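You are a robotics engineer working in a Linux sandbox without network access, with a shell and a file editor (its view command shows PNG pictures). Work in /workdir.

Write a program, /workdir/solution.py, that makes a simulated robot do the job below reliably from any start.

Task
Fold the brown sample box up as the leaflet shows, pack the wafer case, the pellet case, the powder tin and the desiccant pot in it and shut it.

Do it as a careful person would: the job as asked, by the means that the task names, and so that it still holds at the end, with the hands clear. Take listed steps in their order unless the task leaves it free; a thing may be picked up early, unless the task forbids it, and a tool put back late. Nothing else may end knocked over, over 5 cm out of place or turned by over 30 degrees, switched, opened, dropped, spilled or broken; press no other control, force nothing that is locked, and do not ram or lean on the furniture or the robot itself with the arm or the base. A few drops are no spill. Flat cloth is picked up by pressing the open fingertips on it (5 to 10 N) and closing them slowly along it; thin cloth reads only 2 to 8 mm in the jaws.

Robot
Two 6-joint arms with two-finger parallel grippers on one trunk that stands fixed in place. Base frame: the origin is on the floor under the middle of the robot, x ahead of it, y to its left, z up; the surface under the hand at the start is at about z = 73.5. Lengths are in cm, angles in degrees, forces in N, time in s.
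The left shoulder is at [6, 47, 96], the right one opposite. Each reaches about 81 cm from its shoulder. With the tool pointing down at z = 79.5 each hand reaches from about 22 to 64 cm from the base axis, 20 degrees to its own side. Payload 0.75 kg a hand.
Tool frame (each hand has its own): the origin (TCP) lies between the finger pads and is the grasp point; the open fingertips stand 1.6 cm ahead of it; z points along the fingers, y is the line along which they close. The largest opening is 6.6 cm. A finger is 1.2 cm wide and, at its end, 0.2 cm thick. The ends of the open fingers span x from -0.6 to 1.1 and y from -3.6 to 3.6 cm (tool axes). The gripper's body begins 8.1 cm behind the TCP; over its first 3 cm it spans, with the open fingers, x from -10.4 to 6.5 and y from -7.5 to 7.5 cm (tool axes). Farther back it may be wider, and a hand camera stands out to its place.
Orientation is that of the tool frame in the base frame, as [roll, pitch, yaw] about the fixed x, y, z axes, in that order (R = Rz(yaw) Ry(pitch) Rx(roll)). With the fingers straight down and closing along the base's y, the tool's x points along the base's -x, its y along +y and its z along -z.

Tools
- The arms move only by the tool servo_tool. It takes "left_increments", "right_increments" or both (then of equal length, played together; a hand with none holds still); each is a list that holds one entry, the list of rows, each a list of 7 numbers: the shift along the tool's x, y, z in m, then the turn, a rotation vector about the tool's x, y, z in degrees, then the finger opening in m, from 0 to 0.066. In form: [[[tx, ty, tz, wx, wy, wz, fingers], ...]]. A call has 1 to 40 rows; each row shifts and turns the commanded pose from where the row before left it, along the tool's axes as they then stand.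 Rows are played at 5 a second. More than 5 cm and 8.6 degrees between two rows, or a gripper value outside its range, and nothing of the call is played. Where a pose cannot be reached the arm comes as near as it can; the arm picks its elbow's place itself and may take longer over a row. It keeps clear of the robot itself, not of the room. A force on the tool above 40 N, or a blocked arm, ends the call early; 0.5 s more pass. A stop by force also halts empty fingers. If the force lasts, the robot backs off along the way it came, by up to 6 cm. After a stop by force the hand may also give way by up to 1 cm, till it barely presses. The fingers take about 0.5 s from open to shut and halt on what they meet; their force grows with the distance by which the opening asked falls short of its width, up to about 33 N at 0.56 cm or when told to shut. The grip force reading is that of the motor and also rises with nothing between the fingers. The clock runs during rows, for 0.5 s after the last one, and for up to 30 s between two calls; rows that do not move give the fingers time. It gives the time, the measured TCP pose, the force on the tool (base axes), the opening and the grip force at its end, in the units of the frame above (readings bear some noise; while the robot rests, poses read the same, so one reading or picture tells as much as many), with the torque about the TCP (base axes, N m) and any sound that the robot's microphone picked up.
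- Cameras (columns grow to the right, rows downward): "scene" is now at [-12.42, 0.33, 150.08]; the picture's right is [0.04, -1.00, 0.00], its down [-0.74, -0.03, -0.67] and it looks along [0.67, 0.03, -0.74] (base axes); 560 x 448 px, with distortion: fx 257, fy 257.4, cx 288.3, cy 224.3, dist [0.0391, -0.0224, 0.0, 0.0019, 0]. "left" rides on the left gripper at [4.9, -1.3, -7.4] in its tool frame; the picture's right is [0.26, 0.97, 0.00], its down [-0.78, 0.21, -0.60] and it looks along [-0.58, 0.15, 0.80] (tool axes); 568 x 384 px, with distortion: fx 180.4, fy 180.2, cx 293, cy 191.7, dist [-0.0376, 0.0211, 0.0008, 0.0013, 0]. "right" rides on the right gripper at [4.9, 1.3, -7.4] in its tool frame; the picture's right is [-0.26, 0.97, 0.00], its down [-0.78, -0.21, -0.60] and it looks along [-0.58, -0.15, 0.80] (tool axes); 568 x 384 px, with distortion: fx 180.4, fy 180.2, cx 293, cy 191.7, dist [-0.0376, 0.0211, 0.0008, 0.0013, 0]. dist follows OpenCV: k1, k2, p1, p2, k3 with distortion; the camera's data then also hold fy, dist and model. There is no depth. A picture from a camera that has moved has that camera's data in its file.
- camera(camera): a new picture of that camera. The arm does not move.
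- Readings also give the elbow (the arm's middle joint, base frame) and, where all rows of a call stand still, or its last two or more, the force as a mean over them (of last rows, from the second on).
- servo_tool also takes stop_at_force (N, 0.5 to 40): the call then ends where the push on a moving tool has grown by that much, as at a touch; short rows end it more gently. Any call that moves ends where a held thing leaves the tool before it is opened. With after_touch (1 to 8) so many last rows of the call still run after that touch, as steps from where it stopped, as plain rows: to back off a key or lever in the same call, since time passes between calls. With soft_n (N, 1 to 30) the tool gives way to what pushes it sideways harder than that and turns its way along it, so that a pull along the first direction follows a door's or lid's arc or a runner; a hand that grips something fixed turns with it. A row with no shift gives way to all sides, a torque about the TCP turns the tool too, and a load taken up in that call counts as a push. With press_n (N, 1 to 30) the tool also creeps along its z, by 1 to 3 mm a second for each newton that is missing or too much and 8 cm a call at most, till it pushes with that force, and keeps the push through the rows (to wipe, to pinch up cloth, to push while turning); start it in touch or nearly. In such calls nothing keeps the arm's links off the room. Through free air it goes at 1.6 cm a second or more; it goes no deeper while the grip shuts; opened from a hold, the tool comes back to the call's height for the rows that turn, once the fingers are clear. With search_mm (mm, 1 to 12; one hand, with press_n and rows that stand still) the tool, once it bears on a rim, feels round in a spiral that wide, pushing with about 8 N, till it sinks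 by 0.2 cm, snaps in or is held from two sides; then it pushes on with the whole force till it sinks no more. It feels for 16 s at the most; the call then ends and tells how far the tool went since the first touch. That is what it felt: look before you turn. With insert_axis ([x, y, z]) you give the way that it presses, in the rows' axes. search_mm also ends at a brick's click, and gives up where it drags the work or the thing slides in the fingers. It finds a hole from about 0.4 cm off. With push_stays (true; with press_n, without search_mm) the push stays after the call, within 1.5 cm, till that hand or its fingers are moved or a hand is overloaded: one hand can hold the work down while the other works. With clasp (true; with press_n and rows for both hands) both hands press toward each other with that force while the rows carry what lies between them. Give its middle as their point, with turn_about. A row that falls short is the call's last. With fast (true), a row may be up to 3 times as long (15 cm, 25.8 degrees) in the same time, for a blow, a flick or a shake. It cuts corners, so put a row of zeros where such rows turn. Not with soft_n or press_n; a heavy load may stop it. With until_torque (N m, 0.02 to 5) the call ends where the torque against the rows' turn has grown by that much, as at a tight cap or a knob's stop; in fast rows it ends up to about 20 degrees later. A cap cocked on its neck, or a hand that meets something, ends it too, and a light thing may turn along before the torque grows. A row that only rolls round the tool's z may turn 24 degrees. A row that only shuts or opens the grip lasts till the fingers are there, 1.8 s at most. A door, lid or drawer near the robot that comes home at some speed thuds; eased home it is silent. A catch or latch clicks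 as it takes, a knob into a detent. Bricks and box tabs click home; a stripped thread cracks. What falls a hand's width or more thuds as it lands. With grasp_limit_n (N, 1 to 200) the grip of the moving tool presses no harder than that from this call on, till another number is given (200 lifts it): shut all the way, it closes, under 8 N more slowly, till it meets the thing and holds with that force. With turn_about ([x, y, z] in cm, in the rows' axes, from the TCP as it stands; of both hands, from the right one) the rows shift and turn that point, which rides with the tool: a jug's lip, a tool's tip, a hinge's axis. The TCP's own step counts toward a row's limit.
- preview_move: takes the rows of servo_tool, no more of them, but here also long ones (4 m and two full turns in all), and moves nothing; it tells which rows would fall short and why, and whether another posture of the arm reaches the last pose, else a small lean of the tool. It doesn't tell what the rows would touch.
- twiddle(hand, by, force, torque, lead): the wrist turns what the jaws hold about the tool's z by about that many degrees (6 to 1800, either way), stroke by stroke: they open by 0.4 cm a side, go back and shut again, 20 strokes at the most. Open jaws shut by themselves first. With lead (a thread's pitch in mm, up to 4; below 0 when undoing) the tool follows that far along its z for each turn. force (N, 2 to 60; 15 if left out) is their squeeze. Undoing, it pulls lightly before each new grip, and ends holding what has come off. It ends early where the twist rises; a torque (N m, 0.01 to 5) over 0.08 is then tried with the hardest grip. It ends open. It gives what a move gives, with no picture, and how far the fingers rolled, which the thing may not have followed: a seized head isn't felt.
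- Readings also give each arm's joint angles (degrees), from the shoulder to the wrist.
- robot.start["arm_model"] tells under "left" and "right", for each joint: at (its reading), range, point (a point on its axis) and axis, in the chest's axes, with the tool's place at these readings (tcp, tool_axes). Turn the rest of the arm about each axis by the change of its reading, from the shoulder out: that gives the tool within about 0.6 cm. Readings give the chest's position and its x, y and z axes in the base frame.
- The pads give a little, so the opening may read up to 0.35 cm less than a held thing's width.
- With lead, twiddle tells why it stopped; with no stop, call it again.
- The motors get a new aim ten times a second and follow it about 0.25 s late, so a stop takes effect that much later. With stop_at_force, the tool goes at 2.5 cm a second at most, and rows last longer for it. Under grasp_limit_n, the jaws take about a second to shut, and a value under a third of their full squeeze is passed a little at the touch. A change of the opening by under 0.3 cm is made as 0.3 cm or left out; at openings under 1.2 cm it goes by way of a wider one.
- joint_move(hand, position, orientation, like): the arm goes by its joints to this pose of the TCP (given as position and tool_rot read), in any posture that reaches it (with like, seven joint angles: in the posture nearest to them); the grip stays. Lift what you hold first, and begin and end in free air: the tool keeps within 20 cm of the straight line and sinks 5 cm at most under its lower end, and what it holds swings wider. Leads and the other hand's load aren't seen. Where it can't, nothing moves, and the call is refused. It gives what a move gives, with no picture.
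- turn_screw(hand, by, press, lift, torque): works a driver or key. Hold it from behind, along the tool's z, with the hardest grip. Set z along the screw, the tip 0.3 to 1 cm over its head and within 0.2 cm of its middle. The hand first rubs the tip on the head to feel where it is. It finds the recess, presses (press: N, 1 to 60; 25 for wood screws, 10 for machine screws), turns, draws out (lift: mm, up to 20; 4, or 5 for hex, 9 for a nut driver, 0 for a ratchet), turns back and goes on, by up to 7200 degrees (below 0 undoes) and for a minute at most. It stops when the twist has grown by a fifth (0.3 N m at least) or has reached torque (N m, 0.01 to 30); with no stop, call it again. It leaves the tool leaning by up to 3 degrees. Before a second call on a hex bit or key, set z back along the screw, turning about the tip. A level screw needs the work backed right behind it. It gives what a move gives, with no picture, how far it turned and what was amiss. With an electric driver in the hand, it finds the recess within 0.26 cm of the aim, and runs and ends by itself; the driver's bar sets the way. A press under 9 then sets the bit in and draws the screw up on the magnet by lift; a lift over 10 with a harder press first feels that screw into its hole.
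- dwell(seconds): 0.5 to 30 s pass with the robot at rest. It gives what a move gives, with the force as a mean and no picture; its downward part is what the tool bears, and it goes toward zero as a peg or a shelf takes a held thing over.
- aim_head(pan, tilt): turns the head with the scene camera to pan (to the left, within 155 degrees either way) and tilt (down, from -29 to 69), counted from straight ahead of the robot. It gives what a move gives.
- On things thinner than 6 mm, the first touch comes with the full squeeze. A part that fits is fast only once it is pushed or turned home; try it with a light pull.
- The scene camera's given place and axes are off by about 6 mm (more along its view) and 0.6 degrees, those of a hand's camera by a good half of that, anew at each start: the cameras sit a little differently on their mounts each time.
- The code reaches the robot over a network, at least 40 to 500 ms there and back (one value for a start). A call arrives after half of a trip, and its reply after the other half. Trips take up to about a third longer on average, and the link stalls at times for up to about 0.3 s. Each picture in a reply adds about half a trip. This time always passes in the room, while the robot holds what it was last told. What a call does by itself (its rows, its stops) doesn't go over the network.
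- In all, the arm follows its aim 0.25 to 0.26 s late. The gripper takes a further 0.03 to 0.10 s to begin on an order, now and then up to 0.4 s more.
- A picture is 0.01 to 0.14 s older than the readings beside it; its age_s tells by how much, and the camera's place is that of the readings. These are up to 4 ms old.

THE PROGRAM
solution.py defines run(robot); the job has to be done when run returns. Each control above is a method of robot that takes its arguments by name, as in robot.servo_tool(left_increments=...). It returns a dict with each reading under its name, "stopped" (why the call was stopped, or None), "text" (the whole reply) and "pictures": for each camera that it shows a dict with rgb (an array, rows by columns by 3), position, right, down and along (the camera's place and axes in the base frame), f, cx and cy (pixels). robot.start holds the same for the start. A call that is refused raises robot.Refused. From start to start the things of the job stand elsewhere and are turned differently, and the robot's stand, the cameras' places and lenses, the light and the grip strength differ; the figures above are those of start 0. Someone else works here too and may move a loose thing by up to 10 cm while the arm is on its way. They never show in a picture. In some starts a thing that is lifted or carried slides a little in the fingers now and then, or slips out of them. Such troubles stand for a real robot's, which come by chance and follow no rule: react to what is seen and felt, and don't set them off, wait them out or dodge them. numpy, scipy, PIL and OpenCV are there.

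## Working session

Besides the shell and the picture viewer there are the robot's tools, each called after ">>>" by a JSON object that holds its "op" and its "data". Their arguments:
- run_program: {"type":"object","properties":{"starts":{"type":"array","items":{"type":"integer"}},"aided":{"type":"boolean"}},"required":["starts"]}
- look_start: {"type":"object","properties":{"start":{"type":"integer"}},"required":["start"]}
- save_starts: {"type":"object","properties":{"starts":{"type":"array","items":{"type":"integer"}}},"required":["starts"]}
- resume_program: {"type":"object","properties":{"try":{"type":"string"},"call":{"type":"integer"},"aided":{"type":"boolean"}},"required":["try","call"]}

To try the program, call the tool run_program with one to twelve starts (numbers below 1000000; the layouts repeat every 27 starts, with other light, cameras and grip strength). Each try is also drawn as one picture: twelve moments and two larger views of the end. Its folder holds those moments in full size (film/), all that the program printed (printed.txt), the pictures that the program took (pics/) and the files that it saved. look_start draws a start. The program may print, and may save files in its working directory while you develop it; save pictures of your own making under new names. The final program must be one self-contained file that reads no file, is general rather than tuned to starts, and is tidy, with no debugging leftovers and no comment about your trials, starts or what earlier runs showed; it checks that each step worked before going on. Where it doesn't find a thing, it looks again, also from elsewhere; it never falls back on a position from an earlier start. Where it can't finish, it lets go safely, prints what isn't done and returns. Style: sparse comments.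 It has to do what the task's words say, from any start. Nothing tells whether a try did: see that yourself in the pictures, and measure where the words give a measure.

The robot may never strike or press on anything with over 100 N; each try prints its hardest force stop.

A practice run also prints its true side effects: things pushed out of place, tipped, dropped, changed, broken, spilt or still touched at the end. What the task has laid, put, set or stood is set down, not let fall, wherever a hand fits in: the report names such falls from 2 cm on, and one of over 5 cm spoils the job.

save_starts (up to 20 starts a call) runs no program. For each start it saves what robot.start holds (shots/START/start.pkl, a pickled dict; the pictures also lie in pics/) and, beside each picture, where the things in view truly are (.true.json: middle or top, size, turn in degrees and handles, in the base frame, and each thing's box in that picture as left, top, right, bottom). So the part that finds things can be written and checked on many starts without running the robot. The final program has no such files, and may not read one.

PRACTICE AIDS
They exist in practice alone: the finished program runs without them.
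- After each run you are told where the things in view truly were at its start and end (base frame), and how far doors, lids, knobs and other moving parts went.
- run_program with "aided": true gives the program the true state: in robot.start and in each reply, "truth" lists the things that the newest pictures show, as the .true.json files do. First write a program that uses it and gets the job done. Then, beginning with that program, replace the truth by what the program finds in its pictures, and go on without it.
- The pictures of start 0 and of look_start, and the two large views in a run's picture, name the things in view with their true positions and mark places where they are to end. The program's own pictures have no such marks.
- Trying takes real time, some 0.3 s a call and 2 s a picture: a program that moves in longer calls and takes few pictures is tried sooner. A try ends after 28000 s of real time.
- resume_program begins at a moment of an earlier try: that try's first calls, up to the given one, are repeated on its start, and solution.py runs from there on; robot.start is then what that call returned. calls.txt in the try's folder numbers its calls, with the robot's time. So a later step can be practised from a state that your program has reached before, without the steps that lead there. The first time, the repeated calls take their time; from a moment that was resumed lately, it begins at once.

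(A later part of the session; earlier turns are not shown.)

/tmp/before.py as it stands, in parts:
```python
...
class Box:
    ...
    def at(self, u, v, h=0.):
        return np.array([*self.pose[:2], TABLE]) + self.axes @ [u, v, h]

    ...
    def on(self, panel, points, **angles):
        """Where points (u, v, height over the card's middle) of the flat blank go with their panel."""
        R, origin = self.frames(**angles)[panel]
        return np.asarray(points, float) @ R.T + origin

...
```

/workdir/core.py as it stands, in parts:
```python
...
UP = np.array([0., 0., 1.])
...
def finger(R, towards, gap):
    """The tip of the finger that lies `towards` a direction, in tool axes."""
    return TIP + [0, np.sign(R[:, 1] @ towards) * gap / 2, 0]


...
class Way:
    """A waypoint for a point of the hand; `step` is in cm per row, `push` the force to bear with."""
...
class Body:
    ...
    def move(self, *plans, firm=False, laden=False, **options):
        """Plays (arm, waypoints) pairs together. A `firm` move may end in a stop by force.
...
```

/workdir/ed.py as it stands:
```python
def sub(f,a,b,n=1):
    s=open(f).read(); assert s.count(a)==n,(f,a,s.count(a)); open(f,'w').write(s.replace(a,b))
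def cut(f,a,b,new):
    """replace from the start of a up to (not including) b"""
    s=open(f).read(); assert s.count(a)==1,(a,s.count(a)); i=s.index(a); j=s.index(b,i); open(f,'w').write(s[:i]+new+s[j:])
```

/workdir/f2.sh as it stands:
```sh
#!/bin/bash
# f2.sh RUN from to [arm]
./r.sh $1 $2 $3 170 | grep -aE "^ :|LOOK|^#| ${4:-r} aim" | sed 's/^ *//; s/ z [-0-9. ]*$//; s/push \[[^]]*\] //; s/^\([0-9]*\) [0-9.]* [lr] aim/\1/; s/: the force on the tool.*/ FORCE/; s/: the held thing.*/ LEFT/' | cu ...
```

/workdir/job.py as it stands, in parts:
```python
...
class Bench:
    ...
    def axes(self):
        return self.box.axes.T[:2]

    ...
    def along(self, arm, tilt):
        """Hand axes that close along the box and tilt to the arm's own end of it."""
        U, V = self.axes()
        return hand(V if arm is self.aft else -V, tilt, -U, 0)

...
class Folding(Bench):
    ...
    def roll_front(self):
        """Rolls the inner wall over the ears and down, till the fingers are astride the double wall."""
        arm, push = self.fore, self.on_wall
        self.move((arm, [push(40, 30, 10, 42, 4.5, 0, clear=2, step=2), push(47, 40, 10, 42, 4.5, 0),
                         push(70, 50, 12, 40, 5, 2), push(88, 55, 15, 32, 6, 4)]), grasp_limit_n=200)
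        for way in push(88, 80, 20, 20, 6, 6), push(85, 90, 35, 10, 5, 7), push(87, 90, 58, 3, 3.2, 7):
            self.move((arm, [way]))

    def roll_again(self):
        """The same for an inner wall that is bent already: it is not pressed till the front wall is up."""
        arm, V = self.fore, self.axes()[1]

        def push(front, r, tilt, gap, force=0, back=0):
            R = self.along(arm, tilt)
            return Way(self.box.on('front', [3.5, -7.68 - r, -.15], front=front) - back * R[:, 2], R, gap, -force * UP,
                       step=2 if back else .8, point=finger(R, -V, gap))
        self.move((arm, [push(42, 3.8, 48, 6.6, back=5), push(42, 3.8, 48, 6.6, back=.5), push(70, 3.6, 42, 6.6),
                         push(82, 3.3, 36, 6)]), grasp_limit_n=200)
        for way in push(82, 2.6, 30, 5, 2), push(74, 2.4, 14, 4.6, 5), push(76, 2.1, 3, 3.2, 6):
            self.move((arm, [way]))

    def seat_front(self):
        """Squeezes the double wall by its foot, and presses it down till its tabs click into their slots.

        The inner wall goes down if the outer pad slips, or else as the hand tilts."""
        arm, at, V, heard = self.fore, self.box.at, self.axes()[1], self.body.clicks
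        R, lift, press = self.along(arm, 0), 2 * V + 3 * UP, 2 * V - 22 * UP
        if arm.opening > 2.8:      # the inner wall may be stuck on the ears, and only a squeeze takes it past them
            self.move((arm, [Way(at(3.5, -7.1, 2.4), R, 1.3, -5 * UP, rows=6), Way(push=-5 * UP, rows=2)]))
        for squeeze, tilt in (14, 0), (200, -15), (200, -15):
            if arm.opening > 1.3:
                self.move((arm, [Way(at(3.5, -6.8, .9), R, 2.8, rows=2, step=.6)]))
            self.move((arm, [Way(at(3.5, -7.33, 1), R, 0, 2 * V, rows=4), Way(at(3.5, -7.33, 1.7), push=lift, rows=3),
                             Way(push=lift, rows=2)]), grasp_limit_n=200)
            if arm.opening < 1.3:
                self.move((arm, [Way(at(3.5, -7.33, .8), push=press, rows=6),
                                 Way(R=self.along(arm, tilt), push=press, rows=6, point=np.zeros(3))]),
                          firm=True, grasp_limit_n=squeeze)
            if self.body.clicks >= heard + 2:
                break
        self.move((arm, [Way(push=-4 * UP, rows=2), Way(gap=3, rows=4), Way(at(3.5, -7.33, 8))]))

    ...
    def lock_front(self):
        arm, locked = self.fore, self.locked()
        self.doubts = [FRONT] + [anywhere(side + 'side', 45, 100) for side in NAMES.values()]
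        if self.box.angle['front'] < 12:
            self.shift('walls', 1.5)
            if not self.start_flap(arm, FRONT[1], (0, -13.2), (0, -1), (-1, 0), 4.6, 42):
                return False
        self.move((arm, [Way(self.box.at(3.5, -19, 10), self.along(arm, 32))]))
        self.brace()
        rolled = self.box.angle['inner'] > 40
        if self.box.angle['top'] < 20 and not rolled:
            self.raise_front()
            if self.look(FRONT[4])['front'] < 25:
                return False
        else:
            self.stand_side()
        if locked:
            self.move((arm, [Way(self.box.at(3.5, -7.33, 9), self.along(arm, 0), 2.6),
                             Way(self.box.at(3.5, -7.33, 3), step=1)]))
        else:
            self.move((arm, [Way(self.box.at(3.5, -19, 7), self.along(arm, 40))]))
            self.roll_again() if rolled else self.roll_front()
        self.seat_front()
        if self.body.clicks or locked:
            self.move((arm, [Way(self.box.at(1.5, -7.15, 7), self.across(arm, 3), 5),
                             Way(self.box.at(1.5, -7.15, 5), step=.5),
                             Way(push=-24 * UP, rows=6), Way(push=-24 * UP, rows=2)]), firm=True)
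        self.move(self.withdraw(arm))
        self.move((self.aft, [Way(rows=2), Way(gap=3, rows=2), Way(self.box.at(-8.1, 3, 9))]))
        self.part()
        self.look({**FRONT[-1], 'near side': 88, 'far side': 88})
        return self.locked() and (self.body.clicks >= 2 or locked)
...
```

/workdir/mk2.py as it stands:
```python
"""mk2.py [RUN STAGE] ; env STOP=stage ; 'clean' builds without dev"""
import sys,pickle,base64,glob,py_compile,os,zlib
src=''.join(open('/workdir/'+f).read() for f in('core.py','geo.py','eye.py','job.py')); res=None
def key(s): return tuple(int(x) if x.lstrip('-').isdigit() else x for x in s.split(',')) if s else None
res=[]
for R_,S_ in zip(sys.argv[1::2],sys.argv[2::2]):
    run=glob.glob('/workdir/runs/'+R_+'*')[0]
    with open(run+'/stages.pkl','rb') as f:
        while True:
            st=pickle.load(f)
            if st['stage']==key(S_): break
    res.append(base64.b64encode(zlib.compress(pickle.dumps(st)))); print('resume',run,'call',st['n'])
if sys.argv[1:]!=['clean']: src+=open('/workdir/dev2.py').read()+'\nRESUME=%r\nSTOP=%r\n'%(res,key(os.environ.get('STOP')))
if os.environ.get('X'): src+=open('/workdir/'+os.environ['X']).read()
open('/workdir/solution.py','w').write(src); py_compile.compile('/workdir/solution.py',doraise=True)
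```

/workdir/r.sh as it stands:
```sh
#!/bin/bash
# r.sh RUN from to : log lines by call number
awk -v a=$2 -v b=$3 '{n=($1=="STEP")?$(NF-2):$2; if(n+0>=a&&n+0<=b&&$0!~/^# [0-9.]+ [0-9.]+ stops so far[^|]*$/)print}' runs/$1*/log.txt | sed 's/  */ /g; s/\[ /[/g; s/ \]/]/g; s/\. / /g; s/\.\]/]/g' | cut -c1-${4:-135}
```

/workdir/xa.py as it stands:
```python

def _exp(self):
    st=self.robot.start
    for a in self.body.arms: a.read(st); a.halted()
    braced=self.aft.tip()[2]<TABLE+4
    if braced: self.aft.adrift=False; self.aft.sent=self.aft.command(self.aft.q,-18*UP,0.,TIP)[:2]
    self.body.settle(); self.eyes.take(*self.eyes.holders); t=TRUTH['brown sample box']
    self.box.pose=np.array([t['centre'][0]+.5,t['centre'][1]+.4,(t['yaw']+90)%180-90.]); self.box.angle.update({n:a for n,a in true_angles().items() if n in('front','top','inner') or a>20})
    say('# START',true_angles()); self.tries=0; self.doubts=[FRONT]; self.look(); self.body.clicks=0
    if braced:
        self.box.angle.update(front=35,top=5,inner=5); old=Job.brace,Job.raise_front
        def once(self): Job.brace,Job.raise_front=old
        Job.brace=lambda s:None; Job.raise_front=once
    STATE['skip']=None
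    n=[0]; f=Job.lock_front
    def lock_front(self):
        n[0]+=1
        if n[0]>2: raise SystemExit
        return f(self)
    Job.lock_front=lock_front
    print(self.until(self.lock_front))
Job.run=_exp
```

```bash
cd /workdir && python3 - <<'E'
from ed import *
cut('job.py',"    def roll_again(self):","    def seat_front(self):",'''    def roll_again(self):
        """The same for an inner wall that is bent already: the fingers hold it open till the front wall is up.

        Else it would drag an ear inward and stay stuck on it."""
        arm, V, front = self.fore, self.axes()[1], self.box.angle['front']

        def push(front, r, tilt, gap, force=0, back=0):
            R = self.along(arm, tilt)
            return Way(self.box.on('front', [3.5, -7.68 - r, -.15], front=front) - back * R[:, 2], R, gap, -force * UP,
                       step=2 if back else .6, rows=3, point=finger(R, -V, gap))
        self.move((arm, [push(front - 14, 3.8, 22, 6.6, back=7), push(front - 14, 3.8, 22, 6.6, back=.2),
                         push(front, 3.8, 20, 4.2), push(89, 4.2, 12, 3.8), push(89, 4.2, 12, 6.6)]), grasp_limit_n=200)
        self.move((arm, [push(89, 4.2, 48, 6.6), push(88, 2.8, 40, 5)]))
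        for way in push(86, 2.4, 16, 4.6, 5), push(86, 2.1, 3, 3.2, 6):
            self.move((arm, [way]))

''')
sub('job.py',"""        for squeeze, tilt in (14, 0), (200, -15), (200, -15):
            if arm.opening > 1.3:""","""        for squeeze, tilt in ((14, 0), (200, -15), (200, -15)) * (arm.opening < 3):
            if arm.opening > 1.3:""")
sub('job.py',"Way(gap=3, rows=4), Way(at(3.5, -7.33, 8))]))","Way(gap=arm.opening + 2, rows=4), Way(at(3.5, -7.33, 8))]))")
sub('job.py',"rolled = self.box.angle['inner'] > 40","rolled = self.tries > 0 and self.box.angle['top'] + self.box.angle['inner'] > 70")
sub('job.py',"""        else:
            self.move((arm, [Way(self.box.at(3.5, -19, 7), self.along(arm, 40))]))
            self.roll_again() if rolled else self.roll_front()
""","""        elif rolled:
            self.roll_again()
        else:
            self.move((arm, [Way(self.box.at(3.5, -19, 7), self.along(arm, 40))]))
            self.roll_front()
""")
sub('xa.py',"        n[0]+=1\n","        n[0]+=1; self.tries+=not braced\n")
E
sed -i 's/if n\[0\]>2:/if n[0]>1:/' xa.py; X=xa.py python3 mk2.py 053_start163 lock_front
```

```text
resume /workdir/runs/053_start163 call 211
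```

>>> {"op": "resume_program", "data": {"try": "052_start163", "call": 201, "aided": true}}

```text
start 163: the program ran to its end; ended at 419 s after 23 calls; force stops 0; side effects: none; picture: runs/058_start163/film.png
truly, at the start (base frame, cm): brown sample box middle [46.7, 19.8, 73.6], turned -1.0 degrees; wafer case middle [31.0, 33.3, 74.4], turned -71.0 degrees; brown sample box inside top [46.7, 20.0, 73.8], turned -1.0 degrees; pellet case middle [34.4, 54.0, 74.4], turned 169.0 degrees; powder tin middle [48.7, -22.9, 74.5], turned -118.0 degrees; desiccant pot middle [34.0, 2.4, 74.5], turned 149.0 degrees; brown sample box lid middle [47.0, 39.4, 73.6], turned to 0.0 degrees (shut 90.0, open 0.0); brown sample box left lid wing middle [37.5, 39.8, 73.6], turned to 0.0 degrees (shut 90.0, open 0.0); brown sample box lid flap middle [47.1, 48.5, 73.6], turned to 0.0 degrees (shut 90.0, open 0.0); brown sample box back wall middle [46.9, 29.9, 73.6], turned to -0.0 degrees (shut 90.0, open 0.0); brown sample box left back ear middle [36.3, 29.9, 73.6], turned to 0.0 degrees (shut 90.0, open 0.0); brown sample box right lid wing middle [56.6, 39.6, 73.6], turned to 0.0 degrees (shut 90.0, open 0.0); brown sample box left front ear middle [36.1, 9.7, 73.6], turned to -0.0 degrees (shut 90.0, open 0.0); brown sample box right back ear middle [57.4, 29.7, 73.6], turned to 0.0 degrees (shut 90.0, open 0.0); brown sample box inner wall middle [46.5, 4.3, 73.6], turned to 0.0 degrees (shut 90.0, open 0.0); brown sample box wall top middle [46.6, 7.0, 73.6], turned to -0.0 degrees (shut 90.0, open 0.0)
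truly, at the end (base frame, cm): brown sample box middle [42.0, -5.3, 73.7], turned -6.0 degrees; wafer case middle [44.8, 57.8, 74.4], turned 14.0 degrees; brown sample box inside top [42.0, -5.2, 73.8], turned -6.0 degrees; pellet case middle [34.4, 54.0, 74.4], turned 169.0 degrees; powder tin middle [51.7, -30.4, 74.5], turned -128.0 degrees; desiccant pot middle [38.0, -34.9, 74.5], turned 109.0 degrees; brown sample box inner wall middle [41.1, -14.3, 79.6], turned to 58.4 degrees (shut 90.0, open 0.0); brown sample box wall top middle [40.9, -16.0, 77.7], turned to 30.8 degrees (shut 90.0, open 0.0); brown sample box front wall middle [41.1, -14.5, 75.5], turned to 50.9 degrees (shut 90.0, open 0.0); brown sample box left front ear middle [35.3, -12.6, 76.7], turned to 79.3 degrees (shut 90.0, open 0.0); brown sample box right front ear middle [47.2, -13.8, 76.7], turned to 78.2 degrees (shut 90.0, open 0.0); brown sample box lid flap middle [44.9, 23.2, 73.7], turned to 0.4 degrees (shut 90.0, open 0.0); brown sample box lid middle [44.0, 14.2, 73.6], turned to 0.0 degrees (shut 90.0, open 0.0); brown sample box left lid wing middle [34.5, 15.4, 73.7], turned to 0.4 degrees (shut 90.0, open 0.0); brown sample box left side middle [33.3, -4.5, 76.0], turned to 75.7 degrees (shut 90.0, open 0.0); brown sample box right side middle [50.8, -6.2, 76.0], turned to 74.4 degrees (shut 90.0, open 0.0)
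truly, parts that move: brown sample box lid turns from 90 (shut) to 0 (open) degrees: 0 at the start, 0 to 0 on the way, 0 at the end; brown sample box left lid wing turns from 90 (shut) to 0 (open) degrees: 0 at the start, 0 to 0.4 on the way, 0.4 at the end; brown sample box lid flap turns from 90 (shut) to 0 (open) degrees: 0 at the start, 0 to 0.4 on the way, 0.4 at the end; brown sample box back wall turns from 90 (shut) to 0 (open) degrees: -0 at the start, -0 to 0.2 on the way, -0 at the end; brown sample box left back ear turns from 90 (shut) to 0 (open) degrees: 0 at the start, 0 to 83 on the way, 83 at the end; brown sample box right lid wing turns from 90 (shut) to 0 (open) degrees: 0 at the start, 0 to 0.4 on the way, 0.4 at the end; brown sample box left front ear turns from 90 (shut) to 0 (open) degrees: -0 at the start, -0 to 89.2 on the way, 79.3 at the end; brown sample box right back ear turns from 90 (shut) to 0 (open) degrees: 0 at the start, 0 to 77.4 on the way, 77.4 at the end
```

```bash
cd /workdir; ./f2.sh 058_start163 220 290 r | cut -c1-125 | head -22
```

```text
220 [3.5 -19 10] err [-0.07 -0.25 -0.32] F [1 -1 2] gap 6.55 0.1 => nS=91 nFE=88
223 [3.5 -4.68 5.01] err [-0.01 -0.78 -0.68] F [-10 -8 1] gap 6.6 1.5 => front=79 top=34 inner=25 fS=71 fFE=86
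224 [3.5 -6.01 4.53] err [0.74 -1.25 -0.31] F [-9 -10 9] gap 5.26 14.8 => front=50 top=42 inner=59 fFE=81
225 [3.5 -5.79 3.14] err [0.81 -0.28 0.54] F [-0 -3 14] gap 5.03 18.1 => front=69 top=30 inner=71 fS=74 fFE=107
226 [3.5 -6.38 2.29] err [0.79 -0.29 0.46] F [-5 -6 15] gap 4.54 29.9 => front=66 top=18 inner=103 fS=92 fFE=112
227 [3.5 -7.1 2.4] err [0.72 0.34 0.33] F [-2 -3 9] gap 4.51 29.4 => front=68 top=15 inner=105
228 [3.5 -7.33 8] err [-0.13 -0.22 -1.05] F [0 -0 -4] gap 6.53 0.1 => front=51 top=31 inner=58 fS=74 fFE=78
229 [-0.87 -12 12] err [-0.03 -0.05 -0.34] F [6 4 -2] gap 6.53 0.1 => nS=76 nFE=79
231 [-0.87 -12 12] err [-0.16 -0.1 -0.35] F [5 4 -3] gap 6.53 0.0
LOOK 234 3 0.93 [42.5 -4.9 -5.5] d [0.5 0.4 0.5] front=49/51 top=52/31 inner=34/58 nS=76/76 fS=75/74
```

```bash
cd /workdir && python3 - <<'E'
from ed import *
cut('job.py',"        def push(front, r, tilt, gap, force=0, back=0):","    def seat_front(self):",'''        def push(front, r, tilt, gap, inward, down=0, back=0):
            R = self.along(arm, tilt)
            return Way(self.box.on('front', [3.5, -7.68 - r, -.15], front=front) - back * R[:, 2], R, gap,
                       inward * V - down * UP, step=2 if back else .6, rows=3, point=finger(R, -V, gap))
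        self.move((arm, [push(front - 14, 3.8, 22, 6.6, 0, back=7), push(front - 14, 3.8, 22, 6.6, 0, back=.2),
                         push(front, 4, 20, 4.2, 1), push(90, 4.6, 12, 3.8, 7)]), grasp_limit_n=200)
        self.move((arm, [push(90, 4.6, 12, 6.6, 7)]))
        self.move((arm, [push(90, 4.6, 55, 6.6, 7)]))
        for way in push(90, 2.8, 44, 5, 5), push(88, 2.4, 16, 4.6, 2, 5), push(87, 2.1, 3, 3.2, 0, 6):
            self.move((arm, [way]))

''')
E
X=xa.py python3 mk2.py 053_start163 lock_front
```

```text
resume /workdir/runs/053_start163 call 211
```

>>> {"op": "resume_program", "data": {"try": "052_start163", "call": 201, "aided": true}}

```text
start 163: the program ran to its end; ended at 439 s after 32 calls; force stops 0; side effects: none; picture: runs/059_start163/film.png
truly, at the start (base frame, cm): brown sample box middle [46.7, 19.8, 73.6], turned -1.0 degrees; wafer case middle [31.0, 33.3, 74.4], turned -71.0 degrees; brown sample box inside top [46.7, 20.0, 73.8], turned -1.0 degrees; pellet case middle [34.4, 54.0, 74.4], turned 169.0 degrees; powder tin middle [48.7, -22.9, 74.5], turned -118.0 degrees; desiccant pot middle [34.0, 2.4, 74.5], turned 149.0 degrees; brown sample box lid middle [47.0, 39.4, 73.6], turned to 0.0 degrees (shut 90.0, open 0.0); brown sample box left lid wing middle [37.5, 39.8, 73.6], turned to 0.0 degrees (shut 90.0, open 0.0); brown sample box lid flap middle [47.1, 48.5, 73.6], turned to 0.0 degrees (shut 90.0, open 0.0); brown sample box back wall middle [46.9, 29.9, 73.6], turned to -0.0 degrees (shut 90.0, open 0.0); brown sample box left back ear middle [36.3, 29.9, 73.6], turned to 0.0 degrees (shut 90.0, open 0.0); brown sample box right lid wing middle [56.6, 39.6, 73.6], turned to 0.0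 degrees (shut 90.0, open 0.0); brown sample box left front ear middle [36.1, 9.7, 73.6], turned to -0.0 degrees (shut 90.0, open 0.0); brown sample box right back ear middle [57.4, 29.7, 73.6], turned to 0.0 degrees (shut 90.0, open 0.0); brown sample box inner wall middle [46.5, 4.3, 73.6], turned to 0.0 degrees (shut 90.0, open 0.0); brown sample box wall top middle [46.6, 7.0, 73.6], turned to -0.0 degrees (shut 90.0, open 0.0)
truly, at the end (base frame, cm): brown sample box middle [42.1, -5.2, 73.6], turned -6.0 degrees; wafer case middle [44.8, 57.8, 74.4], turned 14.0 degrees; brown sample box inside top [42.1, -5.1, 73.8], turned -6.0 degrees; pellet case middle [34.4, 54.0, 74.4], turned 169.0 degrees; powder tin middle [51.7, -30.4, 74.5], turned -128.0 degrees; desiccant pot middle [38.0, -34.9, 74.5], turned 109.0 degrees; brown sample box wall top middle [41.3, -12.5, 78.5], turned to 85.8 degrees (shut 90.0, open 0.0); brown sample box front wall middle [41.3, -12.9, 76.1], turned to 89.4 degrees (shut 90.0, open 0.0); brown sample box inner wall middle [41.4, -12.2, 76.1], turned to 93.3 degrees (shut 90.0, open 0.0); brown sample box right front ear middle [46.6, -13.1, 76.1], turned to 89.6 degrees (shut 90.0, open 0.0); brown sample box lid flap middle [44.9, 23.4, 73.7], turned to 0.4 degrees (shut 90.0, open 0.0); brown sample box left lid wing middle [34.6, 15.6, 73.7], turned to 0.5 degrees (shut 90.0, open 0.0); brown sample box lid middle [44.0, 14.3, 73.7], turned to -0.1 degrees (shut 90.0, open 0.0); brown sample box left side middle [34.0, -4.4, 76.1], turned to 91.2 degrees (shut 90.0, open 0.0); brown sample box right side middle [50.2, -6.0, 76.1], turned to 89.0 degrees (shut 90.0, open 0.0); brown sample box right lid wing middle [53.5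, 13.7, 73.7], turned to 0.4 degrees (shut 90.0, open 0.0)
truly, parts that move: brown sample box lid turns from 90 (shut) to 0 (open) degrees: 0 at the start, -0.1 to 0 on the way, -0.1 at the end; brown sample box left lid wing turns from 90 (shut) to 0 (open) degrees: 0 at the start, 0 to 0.5 on the way, 0.5 at the end; brown sample box lid flap turns from 90 (shut) to 0 (open) degrees: 0 at the start, 0 to 0.4 on the way, 0.4 at the end; brown sample box back wall turns from 90 (shut) to 0 (open) degrees: -0 at the start, -0 to 1 on the way, 0.1 at the end; brown sample box left back ear turns from 90 (shut) to 0 (open) degrees: 0 at the start, 0 to 83 on the way, 82.9 at the end; brown sample box right lid wing turns from 90 (shut) to 0 (open) degrees: 0 at the start, 0 to 0.4 on the way, 0.4 at the end; brown sample box left front ear turns from 90 (shut) to 0 (open) degrees: -0 at the start, -0 to 90 on the way, 89.6 at the end; brown sample box right back ear turns from 90 (shut) to 0 (open) degrees: 0 at the start, 0 to 77.4 on the way, 77.4 at the end
True
```

```bash
cd /workdir; ./f2.sh 059_start163 222 290 r | cut -c1-125 | head -22
```

```text
: 222 nS=91 nFE=88
# 223 400.9 stopped in row 17 (right hand) LEFT
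# 223 forces [array([-6., 8., 24]), array([-1., 0., 0])] -> [array([0., -2., 2]), array([-2., -3., 0])]
223 [3.5 -5.97 5.12] err [0.09 -0.51 -0.61] F [-2 -3 0] gap 3.87 2.0 => front=78 top=26 inner=21 fS=72 fFE=85
# 224 forces [array([0., -2., 2]), array([-2., -3., 0])] -> [array([-4., 7., 25]), array([-3., -10., -2])]
224 [3.5 -5.97 5.12] err [-0.06 -0 -0.37] F [-3 -10 -2] gap 3.75 3.7 => front=86 top=19 inner=18 nFE=90 fFE=90
225 [3.5 -4.6 5.41] err [-0.76 0.39 -0.08] F [-8 -11 -0] gap 6.6 0.5 => front=90 top=32 inner=25 fFE=101
226 [3.5 -5.94 7.43] err [-0.61 0.55 -0.35] F [7 -2 -6] gap 6.6 0.0
227 [3.5 -6.03 4.66] err [-0.51 0.63 0.33] F [-6 -6 5] gap 4.99 1.2 => top=37 inner=32 fS=75 fFE=104
228 [3.5 -5.7 3.15] err [-0.8 0.52 -0.32] F [-6 -5 4] gap 4.58 0.2 => front=89 top=64 inner=54 fS=86 fFE=92
229 [3.5 -6.34 2.3] err [-0.71 0.45 -0.32] F [-6 -3 4] gap 3.13 0.8 => top=81 inner=66 fS=88 fFE=89
230 [3.5 -7.1 2.4] err [-0.69 0.42 -0.46] F [-6 -3 4] gap 1.4 3.9 => top=73 inner=99
231 [3.5 -6.8 0.9] err [-0.42 0.49 0.02] F [-6 -5 3] gap 2.77 0.1 => inner=86
232 [3.5 -7.33 1.7] err [-0.48 0.09 -0.85] F [8 4 -9] gap 0.82 26.9 => top=71 inner=110
# 233 419.3 heard: click, click
233 [3.5 -7.33 0.8] err [-0.44 0.08 -0.41] F [3 -1 22] gap 0.87 14.6 => top=80 inner=101
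234 [3.5 -7.33 8] err [-0.54 0.18 -0.48] F [-0 0 -5] gap 2.83 0.1
235 [1.5 -7.15 5] err [-0.19 0.44 0.22] F [-5 -6 26] gap 5.04 0.0 => top=86 inner=93
236 [-0.87 -12 12] err [-0.38 0.31 -0.09] F [8 4 -2] gap 5.04 0.1
238 [-0.87 -12 12] err [-0.37 0.28 -0.07] F [3 2 -2] gap 5.04 0.0
LOOK 243 3 0.96 [42.5 -4.8 -5.4] d [0.4 0.4 0.6] front=89/89 top=88/86 inner=92/93 nS=91/91 nFE=79/90 fS=89/89 fFE=79/90
```

```bash
cd /workdir && python3 - <<'E'
from ed import *
sub('job.py',"""        for squeeze, tilt in ((14, 0), (200, -15), (200, -15)) * (arm.opening < 3):
""","""        for squeeze, tilt in (14, 0), (200, -15), (200, -15):
            if arm.opening > 3 or self.body.clicks >= heard + 2:
                break
""")
sub('job.py',"""            if self.body.clicks >= heard + 2:
                break
        self.move((arm, [Way(push=-4""","""        self.move((arm, [Way(push=-4""")
sub('job.py',"""        self.move((arm, [push(90, 4.6, 12, 6.6, 7)]))
        self.move((arm, [push(90, 4.6, 55, 6.6, 7)]))
        for way in push(90, 2.8, 44, 5, 5), push(88, 2.4, 16, 4.6, 2, 5), push(87, 2.1, 3, 3.2, 0, 6):
""","""        for way in (push(90, 4.6, 12, 6.6, 7), push(90, 4.6, 55, 6.6, 7), push(90, 2.8, 44, 5, 5),
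                    push(88, 2.4, 16, 4.6, 2, 5), push(87, 2.1, 3, 3.2, 0, 6)):
""")
E
sed -n '/def roll_again/,/def lean_on_ridge/p' job.py; awk 'length>120{print FILENAME": "FNR}' core.py geo.py eye.py job.py; python3 mk2.py && timeout 500 python3 sim2.py 12 2>&1 | tail -2; python3 mk2.py clean; md5sum solution.py; cp solution.py final_v2.py; for f in core geo eye job; do cp $f.py ${f}_ctx13.py; done
```

```text
    def roll_again(self):
        """The same for an inner wall that is bent already: the fingers hold it open till the front wall is up.

        Else it would drag an ear inward and stay stuck on it."""
        arm, V, front = self.fore, self.axes()[1], self.box.angle['front']

        def push(front, r, tilt, gap, inward, down=0, back=0):
            R = self.along(arm, tilt)
            return Way(self.box.on('front', [3.5, -7.68 - r, -.15], front=front) - back * R[:, 2], R, gap,
                       inward * V - down * UP, step=2 if back else .6, rows=3, point=finger(R, -V, gap))
        self.move((arm, [push(front - 14, 3.8, 22, 6.6, 0, back=7), push(front - 14, 3.8, 22, 6.6, 0, back=.2),
                         push(front, 4, 20, 4.2, 1), push(90, 4.6, 12, 3.8, 7)]), grasp_limit_n=200)
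        for way in (push(90, 4.6, 12, 6.6, 7), push(90, 4.6, 55, 6.6, 7), push(90, 2.8, 44, 5, 5),
                    push(88, 2.4, 16, 4.6, 2, 5), push(87, 2.1, 3, 3.2, 0, 6)):
            self.move((arm, [way]))

    def seat_front(self):
        """Squeezes the double wall by its foot, and presses it down till its tabs click into their slots.

        The inner wall goes down if the outer pad slips, or else as the hand tilts."""
        arm, at, V, heard = self.fore, self.box.at, self.axes()[1], self.body.clicks
        R, lift, press = self.along(arm, 0), 2 * V + 3 * UP, 2 * V - 22 * UP
        if arm.opening > 2.8:      # the inner wall may be stuck on the ears, and only a squeeze takes it past them
            self.move((arm, [Way(at(3.5, -7.1, 2.4), R, 1.3, -5 * UP, rows=6), Way(push=-5 * UP, rows=2)]))
        for squeeze, tilt in (14, 0), (200, -15), (200, -15):
            if arm.opening > 3 or self.body.clicks >= heard + 2:
                break
            if arm.opening > 1.3:
                self.move((arm, [Way(at(3.5, -6.8, .9), R, 2.8, rows=2, step=.6)]))
            self.move((arm, [Way(at(3.5, -7.33, 1), R, 0, 2 * V, rows=4), Way(at(3.5, -7.33, 1.7), push=lift, rows=3),
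                             Way(push=lift, rows=2)]), grasp_limit_n=200)
            if arm.opening < 1.3:
                self.move((arm, [Way(at(3.5, -7.33, .8), push=press, rows=6),
                                 Way(R=self.along(arm, tilt), push=press, rows=6, point=np.zeros(3))]),
                          firm=True, grasp_limit_n=squeeze)
        self.move((arm, [Way(push=-4 * UP, rows=2), Way(gap=arm.opening + 2, rows=4), Way(at(3.5, -7.33, 8))]))

    def locked(self):
        angle = self.box.angle
        return angle['front'] > 78 and angle['top'] + angle['inner'] > 150

    def lock_front(self):
        arm, locked = self.fore, self.locked()
        self.doubts = [FRONT] + [anywhere(side + 'side', 45, 100) for side in NAMES.values()]
        if self.box.angle['front'] < 12:
            self.shift('walls', 1.5)
            if not self.start_flap(arm, FRONT[1], (0, -13.2), (0, -1), (-1, 0), 4.6, 42):
                return False
        self.move((arm, [Way(self.box.at(3.5, -19, 10), self.along(arm, 32))]))
        self.brace()
        rolled = self.tries > 0 and self.box.angle['top'] + self.box.angle['inner'] > 70
        if self.box.angle['top'] < 20 and not rolled:
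            self.raise_front()
            if self.look(FRONT[4])['front'] < 25:
                return False
        else:
            self.stand_side()
        if locked:
            self.move((arm, [Way(self.box.at(3.5, -7.33, 9), self.along(arm, 0), 2.6),
                             Way(self.box.at(3.5, -7.33, 3), step=1)]))
        elif rolled:
            self.roll_again()
        else:
            self.move((arm, [Way(self.box.at(3.5, -19, 7), self.along(arm, 40))]))
            self.roll_front()
        self.seat_front()
        if self.body.clicks or locked:
            self.move((arm, [Way(self.box.at(1.5, -7.15, 7), self.across(arm, 3), 5),
                             Way(self.box.at(1.5, -7.15, 5), step=.5),
                             Way(push=-24 * UP, rows=6), Way(push=-24 * UP, rows=2)]), firm=True)
        self.move(self.withdraw(arm))
        self.move((self.aft, [Way(rows=2), Way(gap=3, rows=2), Way(self.box.at(-8.1, 3, 9))]))
        self.part()
        self.look({**FRONT[-1], 'near side': 88, 'far side': 88})
        return self.locked() and (self.body.clicks >= 2 or locked)

    def lean_on_ridge(self):
The box is folded, packed and shut.
END 12 704 126
cf8dbd3c227913f4cad0e2b123023cb3  solution.py
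```

```bash
cd /workdir && md5sum solution.py final_v2.py && wc -l solution.py && ls
```

```text
cf8dbd3c227913f4cad0e2b123023cb3  solution.py
cf8dbd3c227913f4cad0e2b123023cb3  final_v2.py
1518 solution.py
__pycache__
armfit.py
ba.pkl
ba.py
cal1.pkl
cal1.py
cal2.py
calib.pkl
calib2.pkl
cam.py
core.py
core_ctx10.py
core_ctx11.py
core_ctx12.py
core_ctx13.py
core_ctx6.py
core_ctx7.py
dev.py
dev0.py
dev2.py
dev_ctx6.py
e.py
e1.py
ed.py
exp1.py
exp10.py
exp11.py
exp12.py
exp2.py
exp3.py
exp4.py
exp5.py
exp6.py
exp7.py
exp8.py
exp9.py
eye.py
eye_ctx10.py
eye_ctx11.py
eye_ctx12.py
eye_ctx13.py
eye_ctx7.py
eye_ctx8.py
f.sh
f2.sh
feas.py
final_v1.py
final_v2.py
fit0.py
fold.py
fold_ctx6.py
fr1.py
fr2.py
geo.py
geo_ctx11.py
geo_ctx12.py
geo_ctx13.py
gf.sh
grid.py
job.py
job0.py
job_ctx10.py
job_ctx11.py
job_ctx12.py
job_ctx13.py
job_ctx8.py
job_ctx9.py
kin.py
kin0.py
lay.py
lg.sh
lib.py
lib0.py
mk.py
mk.sh
mk2.py
mock.py
mosaic.py
pics
pin.py
plot.py
ps.py
pv.py
pv2.py
r.sh
rch.py
rl.py
runs
sh4.py
shape.py
sheet.py
shots
sim.py
sim2.py
sl.sh
solution.py
start0
stiff.py
t1.py
t2.py
t3.py
t4.py
t5.py
t6.py
t7.py
tr.sh
two.sh
v
x1.py
x2.py
x3.py
xa.py
xb.py
xl.py
xr.py
```

>>> {"op": "run_program", "data": {"starts": [190,191,192,193,196,199,200,202,203,205,207,212]}}

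```text
start 190: the program ran to its end; ended at 1014 s after 428 calls; force stops 0; side effects: none; picture: runs/060_start190/film.png
truly, at the start (base frame, cm): brown sample box middle [46.7, 19.8, 73.6], turned -1.0 degrees; wafer case middle [31.0, 33.3, 74.4], turned -71.0 degrees; brown sample box inside top [46.7, 20.0, 73.8], turned -1.0 degrees; pellet case middle [34.4, 54.0, 74.4], turned 169.0 degrees; powder tin middle [48.7, -22.9, 74.5], turned -118.0 degrees; desiccant pot middle [34.0, 2.4, 74.5], turned 149.0 degrees; brown sample box left front ear middle [36.1, 9.7, 73.6], turned to -0.0 degrees (shut 90.0, open 0.0); brown sample box inner wall middle [46.5, 4.3, 73.6], turned to 0.0 degrees (shut 90.0, open 0.0); brown sample box left lid wing middle [37.5, 39.8, 73.6], turned to 0.0 degrees (shut 90.0, open 0.0); brown sample box wall top middle [46.6, 7.0, 73.6], turned to -0.0 degrees (shut 90.0, open 0.0); brown sample box front wall middle [46.6, 9.7, 73.6], turned to -0.0 degrees (shut 90.0, open 0.0); brown sample box left back ear middle [36.3, 29.9, 73.6], turned to 0.0 degrees (shut 90.0, open 0.0); brown sample box lid middle [47.0, 39.4, 73.6], turned to 0.0 degrees (shut 90.0, open 0.0); brown sample box lid flap middle [47.1, 48.5, 73.6], turned to 0.0 degrees (shut 90.0, open 0.0); brown sample box left side middle [36.2, 19.9, 73.6], turned to -0.0 degrees (shut 90.0, open 0.0); brown sample box back wall middle [46.9, 29.9, 73.6], turned to -0.0 degrees (shut 90.0, open 0.0)
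truly, at the end (base frame, cm): brown sample box middle [41.9, -5.9, 73.6], turned -2.0 degrees; brown sample box wall top middle [41.7, -13.3, 78.4], turned to 92.6 degrees (shut 90.0, open 0.0); brown sample box front wall middle [41.7, -13.6, 76.1], turned to 89.5 degrees (shut 90.0, open 0.0); brown sample box inner wall middle [41.7, -12.9, 76.1], turned to 87.8 degrees (shut 90.0, open 0.0); brown sample box lid flap middle [41.7, -12.5, 76.1], turned to 84.3 degrees (shut 90.0, open 0.0)
truly, parts that move: brown sample box left front ear turns from 90 (shut) to 0 (open) degrees: -0 at the start, -32.2 to 152.4 on the way, 90 at the end; brown sample box inner wall turns from 90 (shut) to 0 (open) degrees: 0 at the start, 0 to 107.6 on the way, 87.8 at the end; brown sample box left lid wing turns from 90 (shut) to 0 (open) degrees: 0 at the start, 0 to 172 on the way, 91 at the end; brown sample box wall top turns from 90 (shut) to 0 (open) degrees: -0 at the start, -0.3 to 97 on the way, 92.6 at the end; brown sample box front wall turns from 90 (shut) to 0 (open) degrees: -0 at the start, -0.2 to 91.2 on the way, 89.5 at the end; brown sample box left back ear turns from 90 (shut) to 0 (open) degrees: 0 at the start, -32.2 to 167.6 on the way, 89.4 at the end; brown sample box lid turns from 90 (shut) to 0 (open) degrees: 0 at the start, -0.2 to 94 on the way, 94 at the end; brown sample box lid flap turns from 90 (shut) to 0 (open) degrees: 0 at the start, 0 to 110.2 on the way, 84.3 at the end
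Trying again: the desiccant pot is not where it was
The box is folded, packed and shut.

start 191: the program ran to its end; ended at 784 s after 400 calls; force stops 0; side effects: none; picture: runs/060_start191/film.png
truly, at the start (base frame, cm): brown sample box middle [43.8, -5.5, 73.6], turned -18.0 degrees; wafer case middle [36.6, 26.9, 74.4], turned 81.0 degrees; brown sample box inside top [43.8, -5.3, 73.8], turned -18.0 degrees; pellet case middle [64.6, 32.9, 74.4], turned -102.0 degrees; powder tin middle [35.9, -27.4, 74.5], turned 175.0 degrees; desiccant pot middle [47.0, -27.7, 74.5], turned -68.0 degrees; brown sample box left back ear middle [36.9, 7.3, 73.6], turned to 0.0 degrees (shut 90.0, open 0.0); brown sample box left front ear middle [30.6, -12.0, 73.6], turned to -0.0 degrees (shut 90.0, open 0.0); brown sample box left lid wing middle [40.9, 16.4, 73.6], turned to 0.0 degrees (shut 90.0, open 0.0); brown sample box wall top middle [39.8, -17.7, 73.6], turned to -0.0 degrees (shut 90.0, open 0.0); brown sample box inner wall middle [39.0, -20.2, 73.6], turned to 0.0 degrees (shut 90.0, open 0.0); brown sample box front wall middle [40.7, -15.1, 73.6], turned to -0.0 degrees (shut 90.0, open 0.0); brown sample box left side middle [33.7, -2.2, 73.6], turned to -0.0 degrees (shut 90.0, open 0.0); brown sample box back wall middle [46.9, 4.1, 73.6], turned to -0.0 degrees (shut 90.0, open 0.0); brown sample box lid middle [49.9, 13.2, 73.6], turned to 0.0 degrees (shut 90.0, open 0.0); brown sample box right front ear middle [50.7, -18.5, 73.6], turned to -0.0 degrees (shut 90.0, open 0.0)
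truly, at the end (base frame, cm): brown sample box middle [38.8, -6.1, 73.6], turned -6.0 degrees; wafer case middle [39.7, 35.6, 74.4], turned 73.0 degrees; brown sample box inside top [38.8, -5.9, 73.8], turned -6.0 degrees; pellet case middle [64.6, 32.9, 74.4], turned -102.0 degrees; powder tin middle [40.4, -44.0, 74.5], turned 148.0 degrees; desiccant pot middle [46.6, -36.1, 74.5], turned -78.0 degrees; brown sample box lid flap middle [42.0, 22.4, 73.7], turned to 0.2 degrees (shut 90.0, open 0.0); brown sample box inner wall middle [37.1, -21.5, 73.7], turned to -0.0 degrees (shut 90.0, open 0.0); brown sample box wall top middle [37.4, -18.8, 73.7], turned to 0.6 degrees (shut 90.0, open 0.0); relief valve middle [63.0, 56.5, 75.5], turned 180.0 degrees; brown sample box left front ear middle [28.0, -15.0, 75.7], turned to -21.0 degrees (shut 90.0, open 0.0); brown sample box front wall middle [37.7, -16.1, 73.7], turned to 0.0 degrees (shut 90.0, open 0.0); brown sample box left lid wing middle [31.5, 14.8, 73.7], turned to 0.2 degrees (shut 90.0, open 0.0); brown sample box right front ear middle [46.9, -17.3, 75.8], turned to -11.4 degrees (shut 90.0, open 0.0); brown sample box lid middle [41.0, 13.4, 73.6], turned to -0.0 degrees (shut 90.0, open 0.0); column lid middle [64.3, 64.5, 74.5], turned 180.0 degrees
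truly, parts that move: brown sample box left back ear turns from 90 (shut) to 0 (open) degrees: 0 at the start, -30.2 to 0 on the way, -21.3 at the end; brown sample box left front ear turns from 90 (shut) to 0 (open) degrees: -0 at the start, -30.3 to 0.1 on the way, -21 at the end; brown sample box left lid wing turns from 90 (shut) to 0 (open) degrees: 0 at the start, 0 to 0.2 on the way, 0.2 at the end; brown sample box wall top turns from 90 (shut) to 0 (open) degrees: -0 at the start, -0 to 0.7 on the way, 0.6 at the end; brown sample box inner wall turns from 90 (shut) to 0 (open) degrees: 0 at the start, 0 to 0 on the way, -0 at the end; brown sample box front wall turns from 90 (shut) to 0 (open) degrees: -0 at the start, -0.1 to 0.2 on the way, 0 at the end; brown sample box left side turns from 90 (shut) to 0 (open) degrees: -0 at the start, -0 to 148.5 on the way, 77 at the end; brown sample box back wall turns from 90 (shut) to 0 (open) degrees: -0 at the start, -0.1 to 0.2 on the way, 0 at the end
Not done: fold the far side up; fold the back ears in; fold the front ears in; lock the front wall; fold the far wing up; fold the near wing up; fold the flap up; square the back ears; pack the wafer case; pack the pellet case; pack the powder tin; pack the desiccant pot; raise the back wall; shut the lid

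start 192: the program ran to its end; ended at 880 s after 395 calls; force stops 0; side effects: none; picture: runs/060_start192/film.png
truly, at the start (base frame, cm): brown sample box middle [44.9, 9.5, 73.6], turned 2.0 degrees; wafer case middle [62.6, 41.2, 74.4], turned -32.0 degrees; brown sample box inside top [44.9, 9.6, 73.8], turned 2.0 degrees; pellet case middle [57.0, 48.4, 74.4], turned 18.0 degrees; powder tin middle [54.2, -13.6, 74.5], turned -155.0 degrees; desiccant pot middle [39.0, -28.5, 74.5], turned -160.0 degrees; brown sample box left lid wing middle [34.6, 29.0, 73.6], turned to 0.0 degrees (shut 90.0, open 0.0); brown sample box left front ear middle [34.7, -1.2, 73.6], turned to -0.0 degrees (shut 90.0, open 0.0); brown sample box left back ear middle [34.0, 19.1, 73.6], turned to 0.0 degrees (shut 90.0, open 0.0); brown sample box lid middle [44.2, 29.1, 73.6], turned to 0.0 degrees (shut 90.0, open 0.0); brown sample box back wall middle [44.5, 19.5, 73.6], turned to -0.0 degrees (shut 90.0, open 0.0); brown sample box inner wall middle [45.5, -6.0, 73.6], turned to 0.0 degrees (shut 90.0, open 0.0); brown sample box wall top middle [45.4, -3.3, 73.6], turned to -0.0 degrees (shut 90.0, open 0.0); brown sample box lid flap middle [43.8, 38.2, 73.6], turned to 0.0 degrees (shut 90.0, open 0.0); brown sample box front wall middle [45.3, -0.6, 73.6], turned to -0.0 degrees (shut 90.0, open 0.0); brown sample box left side middle [34.3, 9.1, 73.6], turned to -0.0 degrees (shut 90.0, open 0.0)
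truly, at the end (base frame, cm): brown sample box middle [42.8, -4.8, 73.6], turned 1.0 degrees; brown sample box inside top [42.8, -4.6, 73.8], turned 1.0 degrees; brown sample box wall top middle [42.9, -12.1, 78.4], turned to 92.6 degrees (shut 90.0, open 0.0); relief valve middle [63.0, 66.5, 75.5], turned 180.0 degrees; brown sample box front wall middle [42.9, -12.5, 76.1], turned to 89.4 degrees (shut 90.0, open 0.0); column lid middle [56.1, 74.5, 74.5], turned 180.0 degrees; brown sample box inner wall middle [42.9, -11.8, 76.1], turned to 87.6 degrees (shut 90.0, open 0.0); brown sample box lid flap middle [42.9, -11.4, 76.4], turned to 85.3 degrees (shut 90.0, open 0.0)
truly, parts that move: brown sample box left lid wing turns from 90 (shut) to 0 (open) degrees: 0 at the start, 0 to 172 on the way, 90.3 at the end; brown sample box left front ear turns from 90 (shut) to 0 (open) degrees: -0 at the start, -33.8 to 156.5 on the way, 90 at the end; brown sample box left back ear turns from 90 (shut) to 0 (open) degrees: 0 at the start, -33.8 to 169.4 on the way, 89.4 at the end; brown sample box lid turns from 90 (shut) to 0 (open) degrees: 0 at the start, -0.2 to 93.2 on the way, 93.2 at the end; brown sample box back wall turns from 90 (shut) to 0 (open) degrees: -0 at the start, -0.2 to 90.5 on the way, 87.4 at the end; brown sample box inner wall turns from 90 (shut) to 0 (open) degrees: 0 at the start, 0 to 110.3 on the way, 87.6 at the end; brown sample box wall top turns from 90 (shut) to 0 (open) degrees: -0 at the start, -0 to 92.6 on the way, 92.6 at the end; brown sample box lid flap turns from 90 (shut) to 0 (open) degrees: 0 at the start, 0 to 108.3 on the way, 85.3 at the end
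The box is folded, packed and shut.

start 193: the program ran to its end; ended at 829 s after 398 calls; force stops 0; side effects: none; picture: runs/060_start193/film.png
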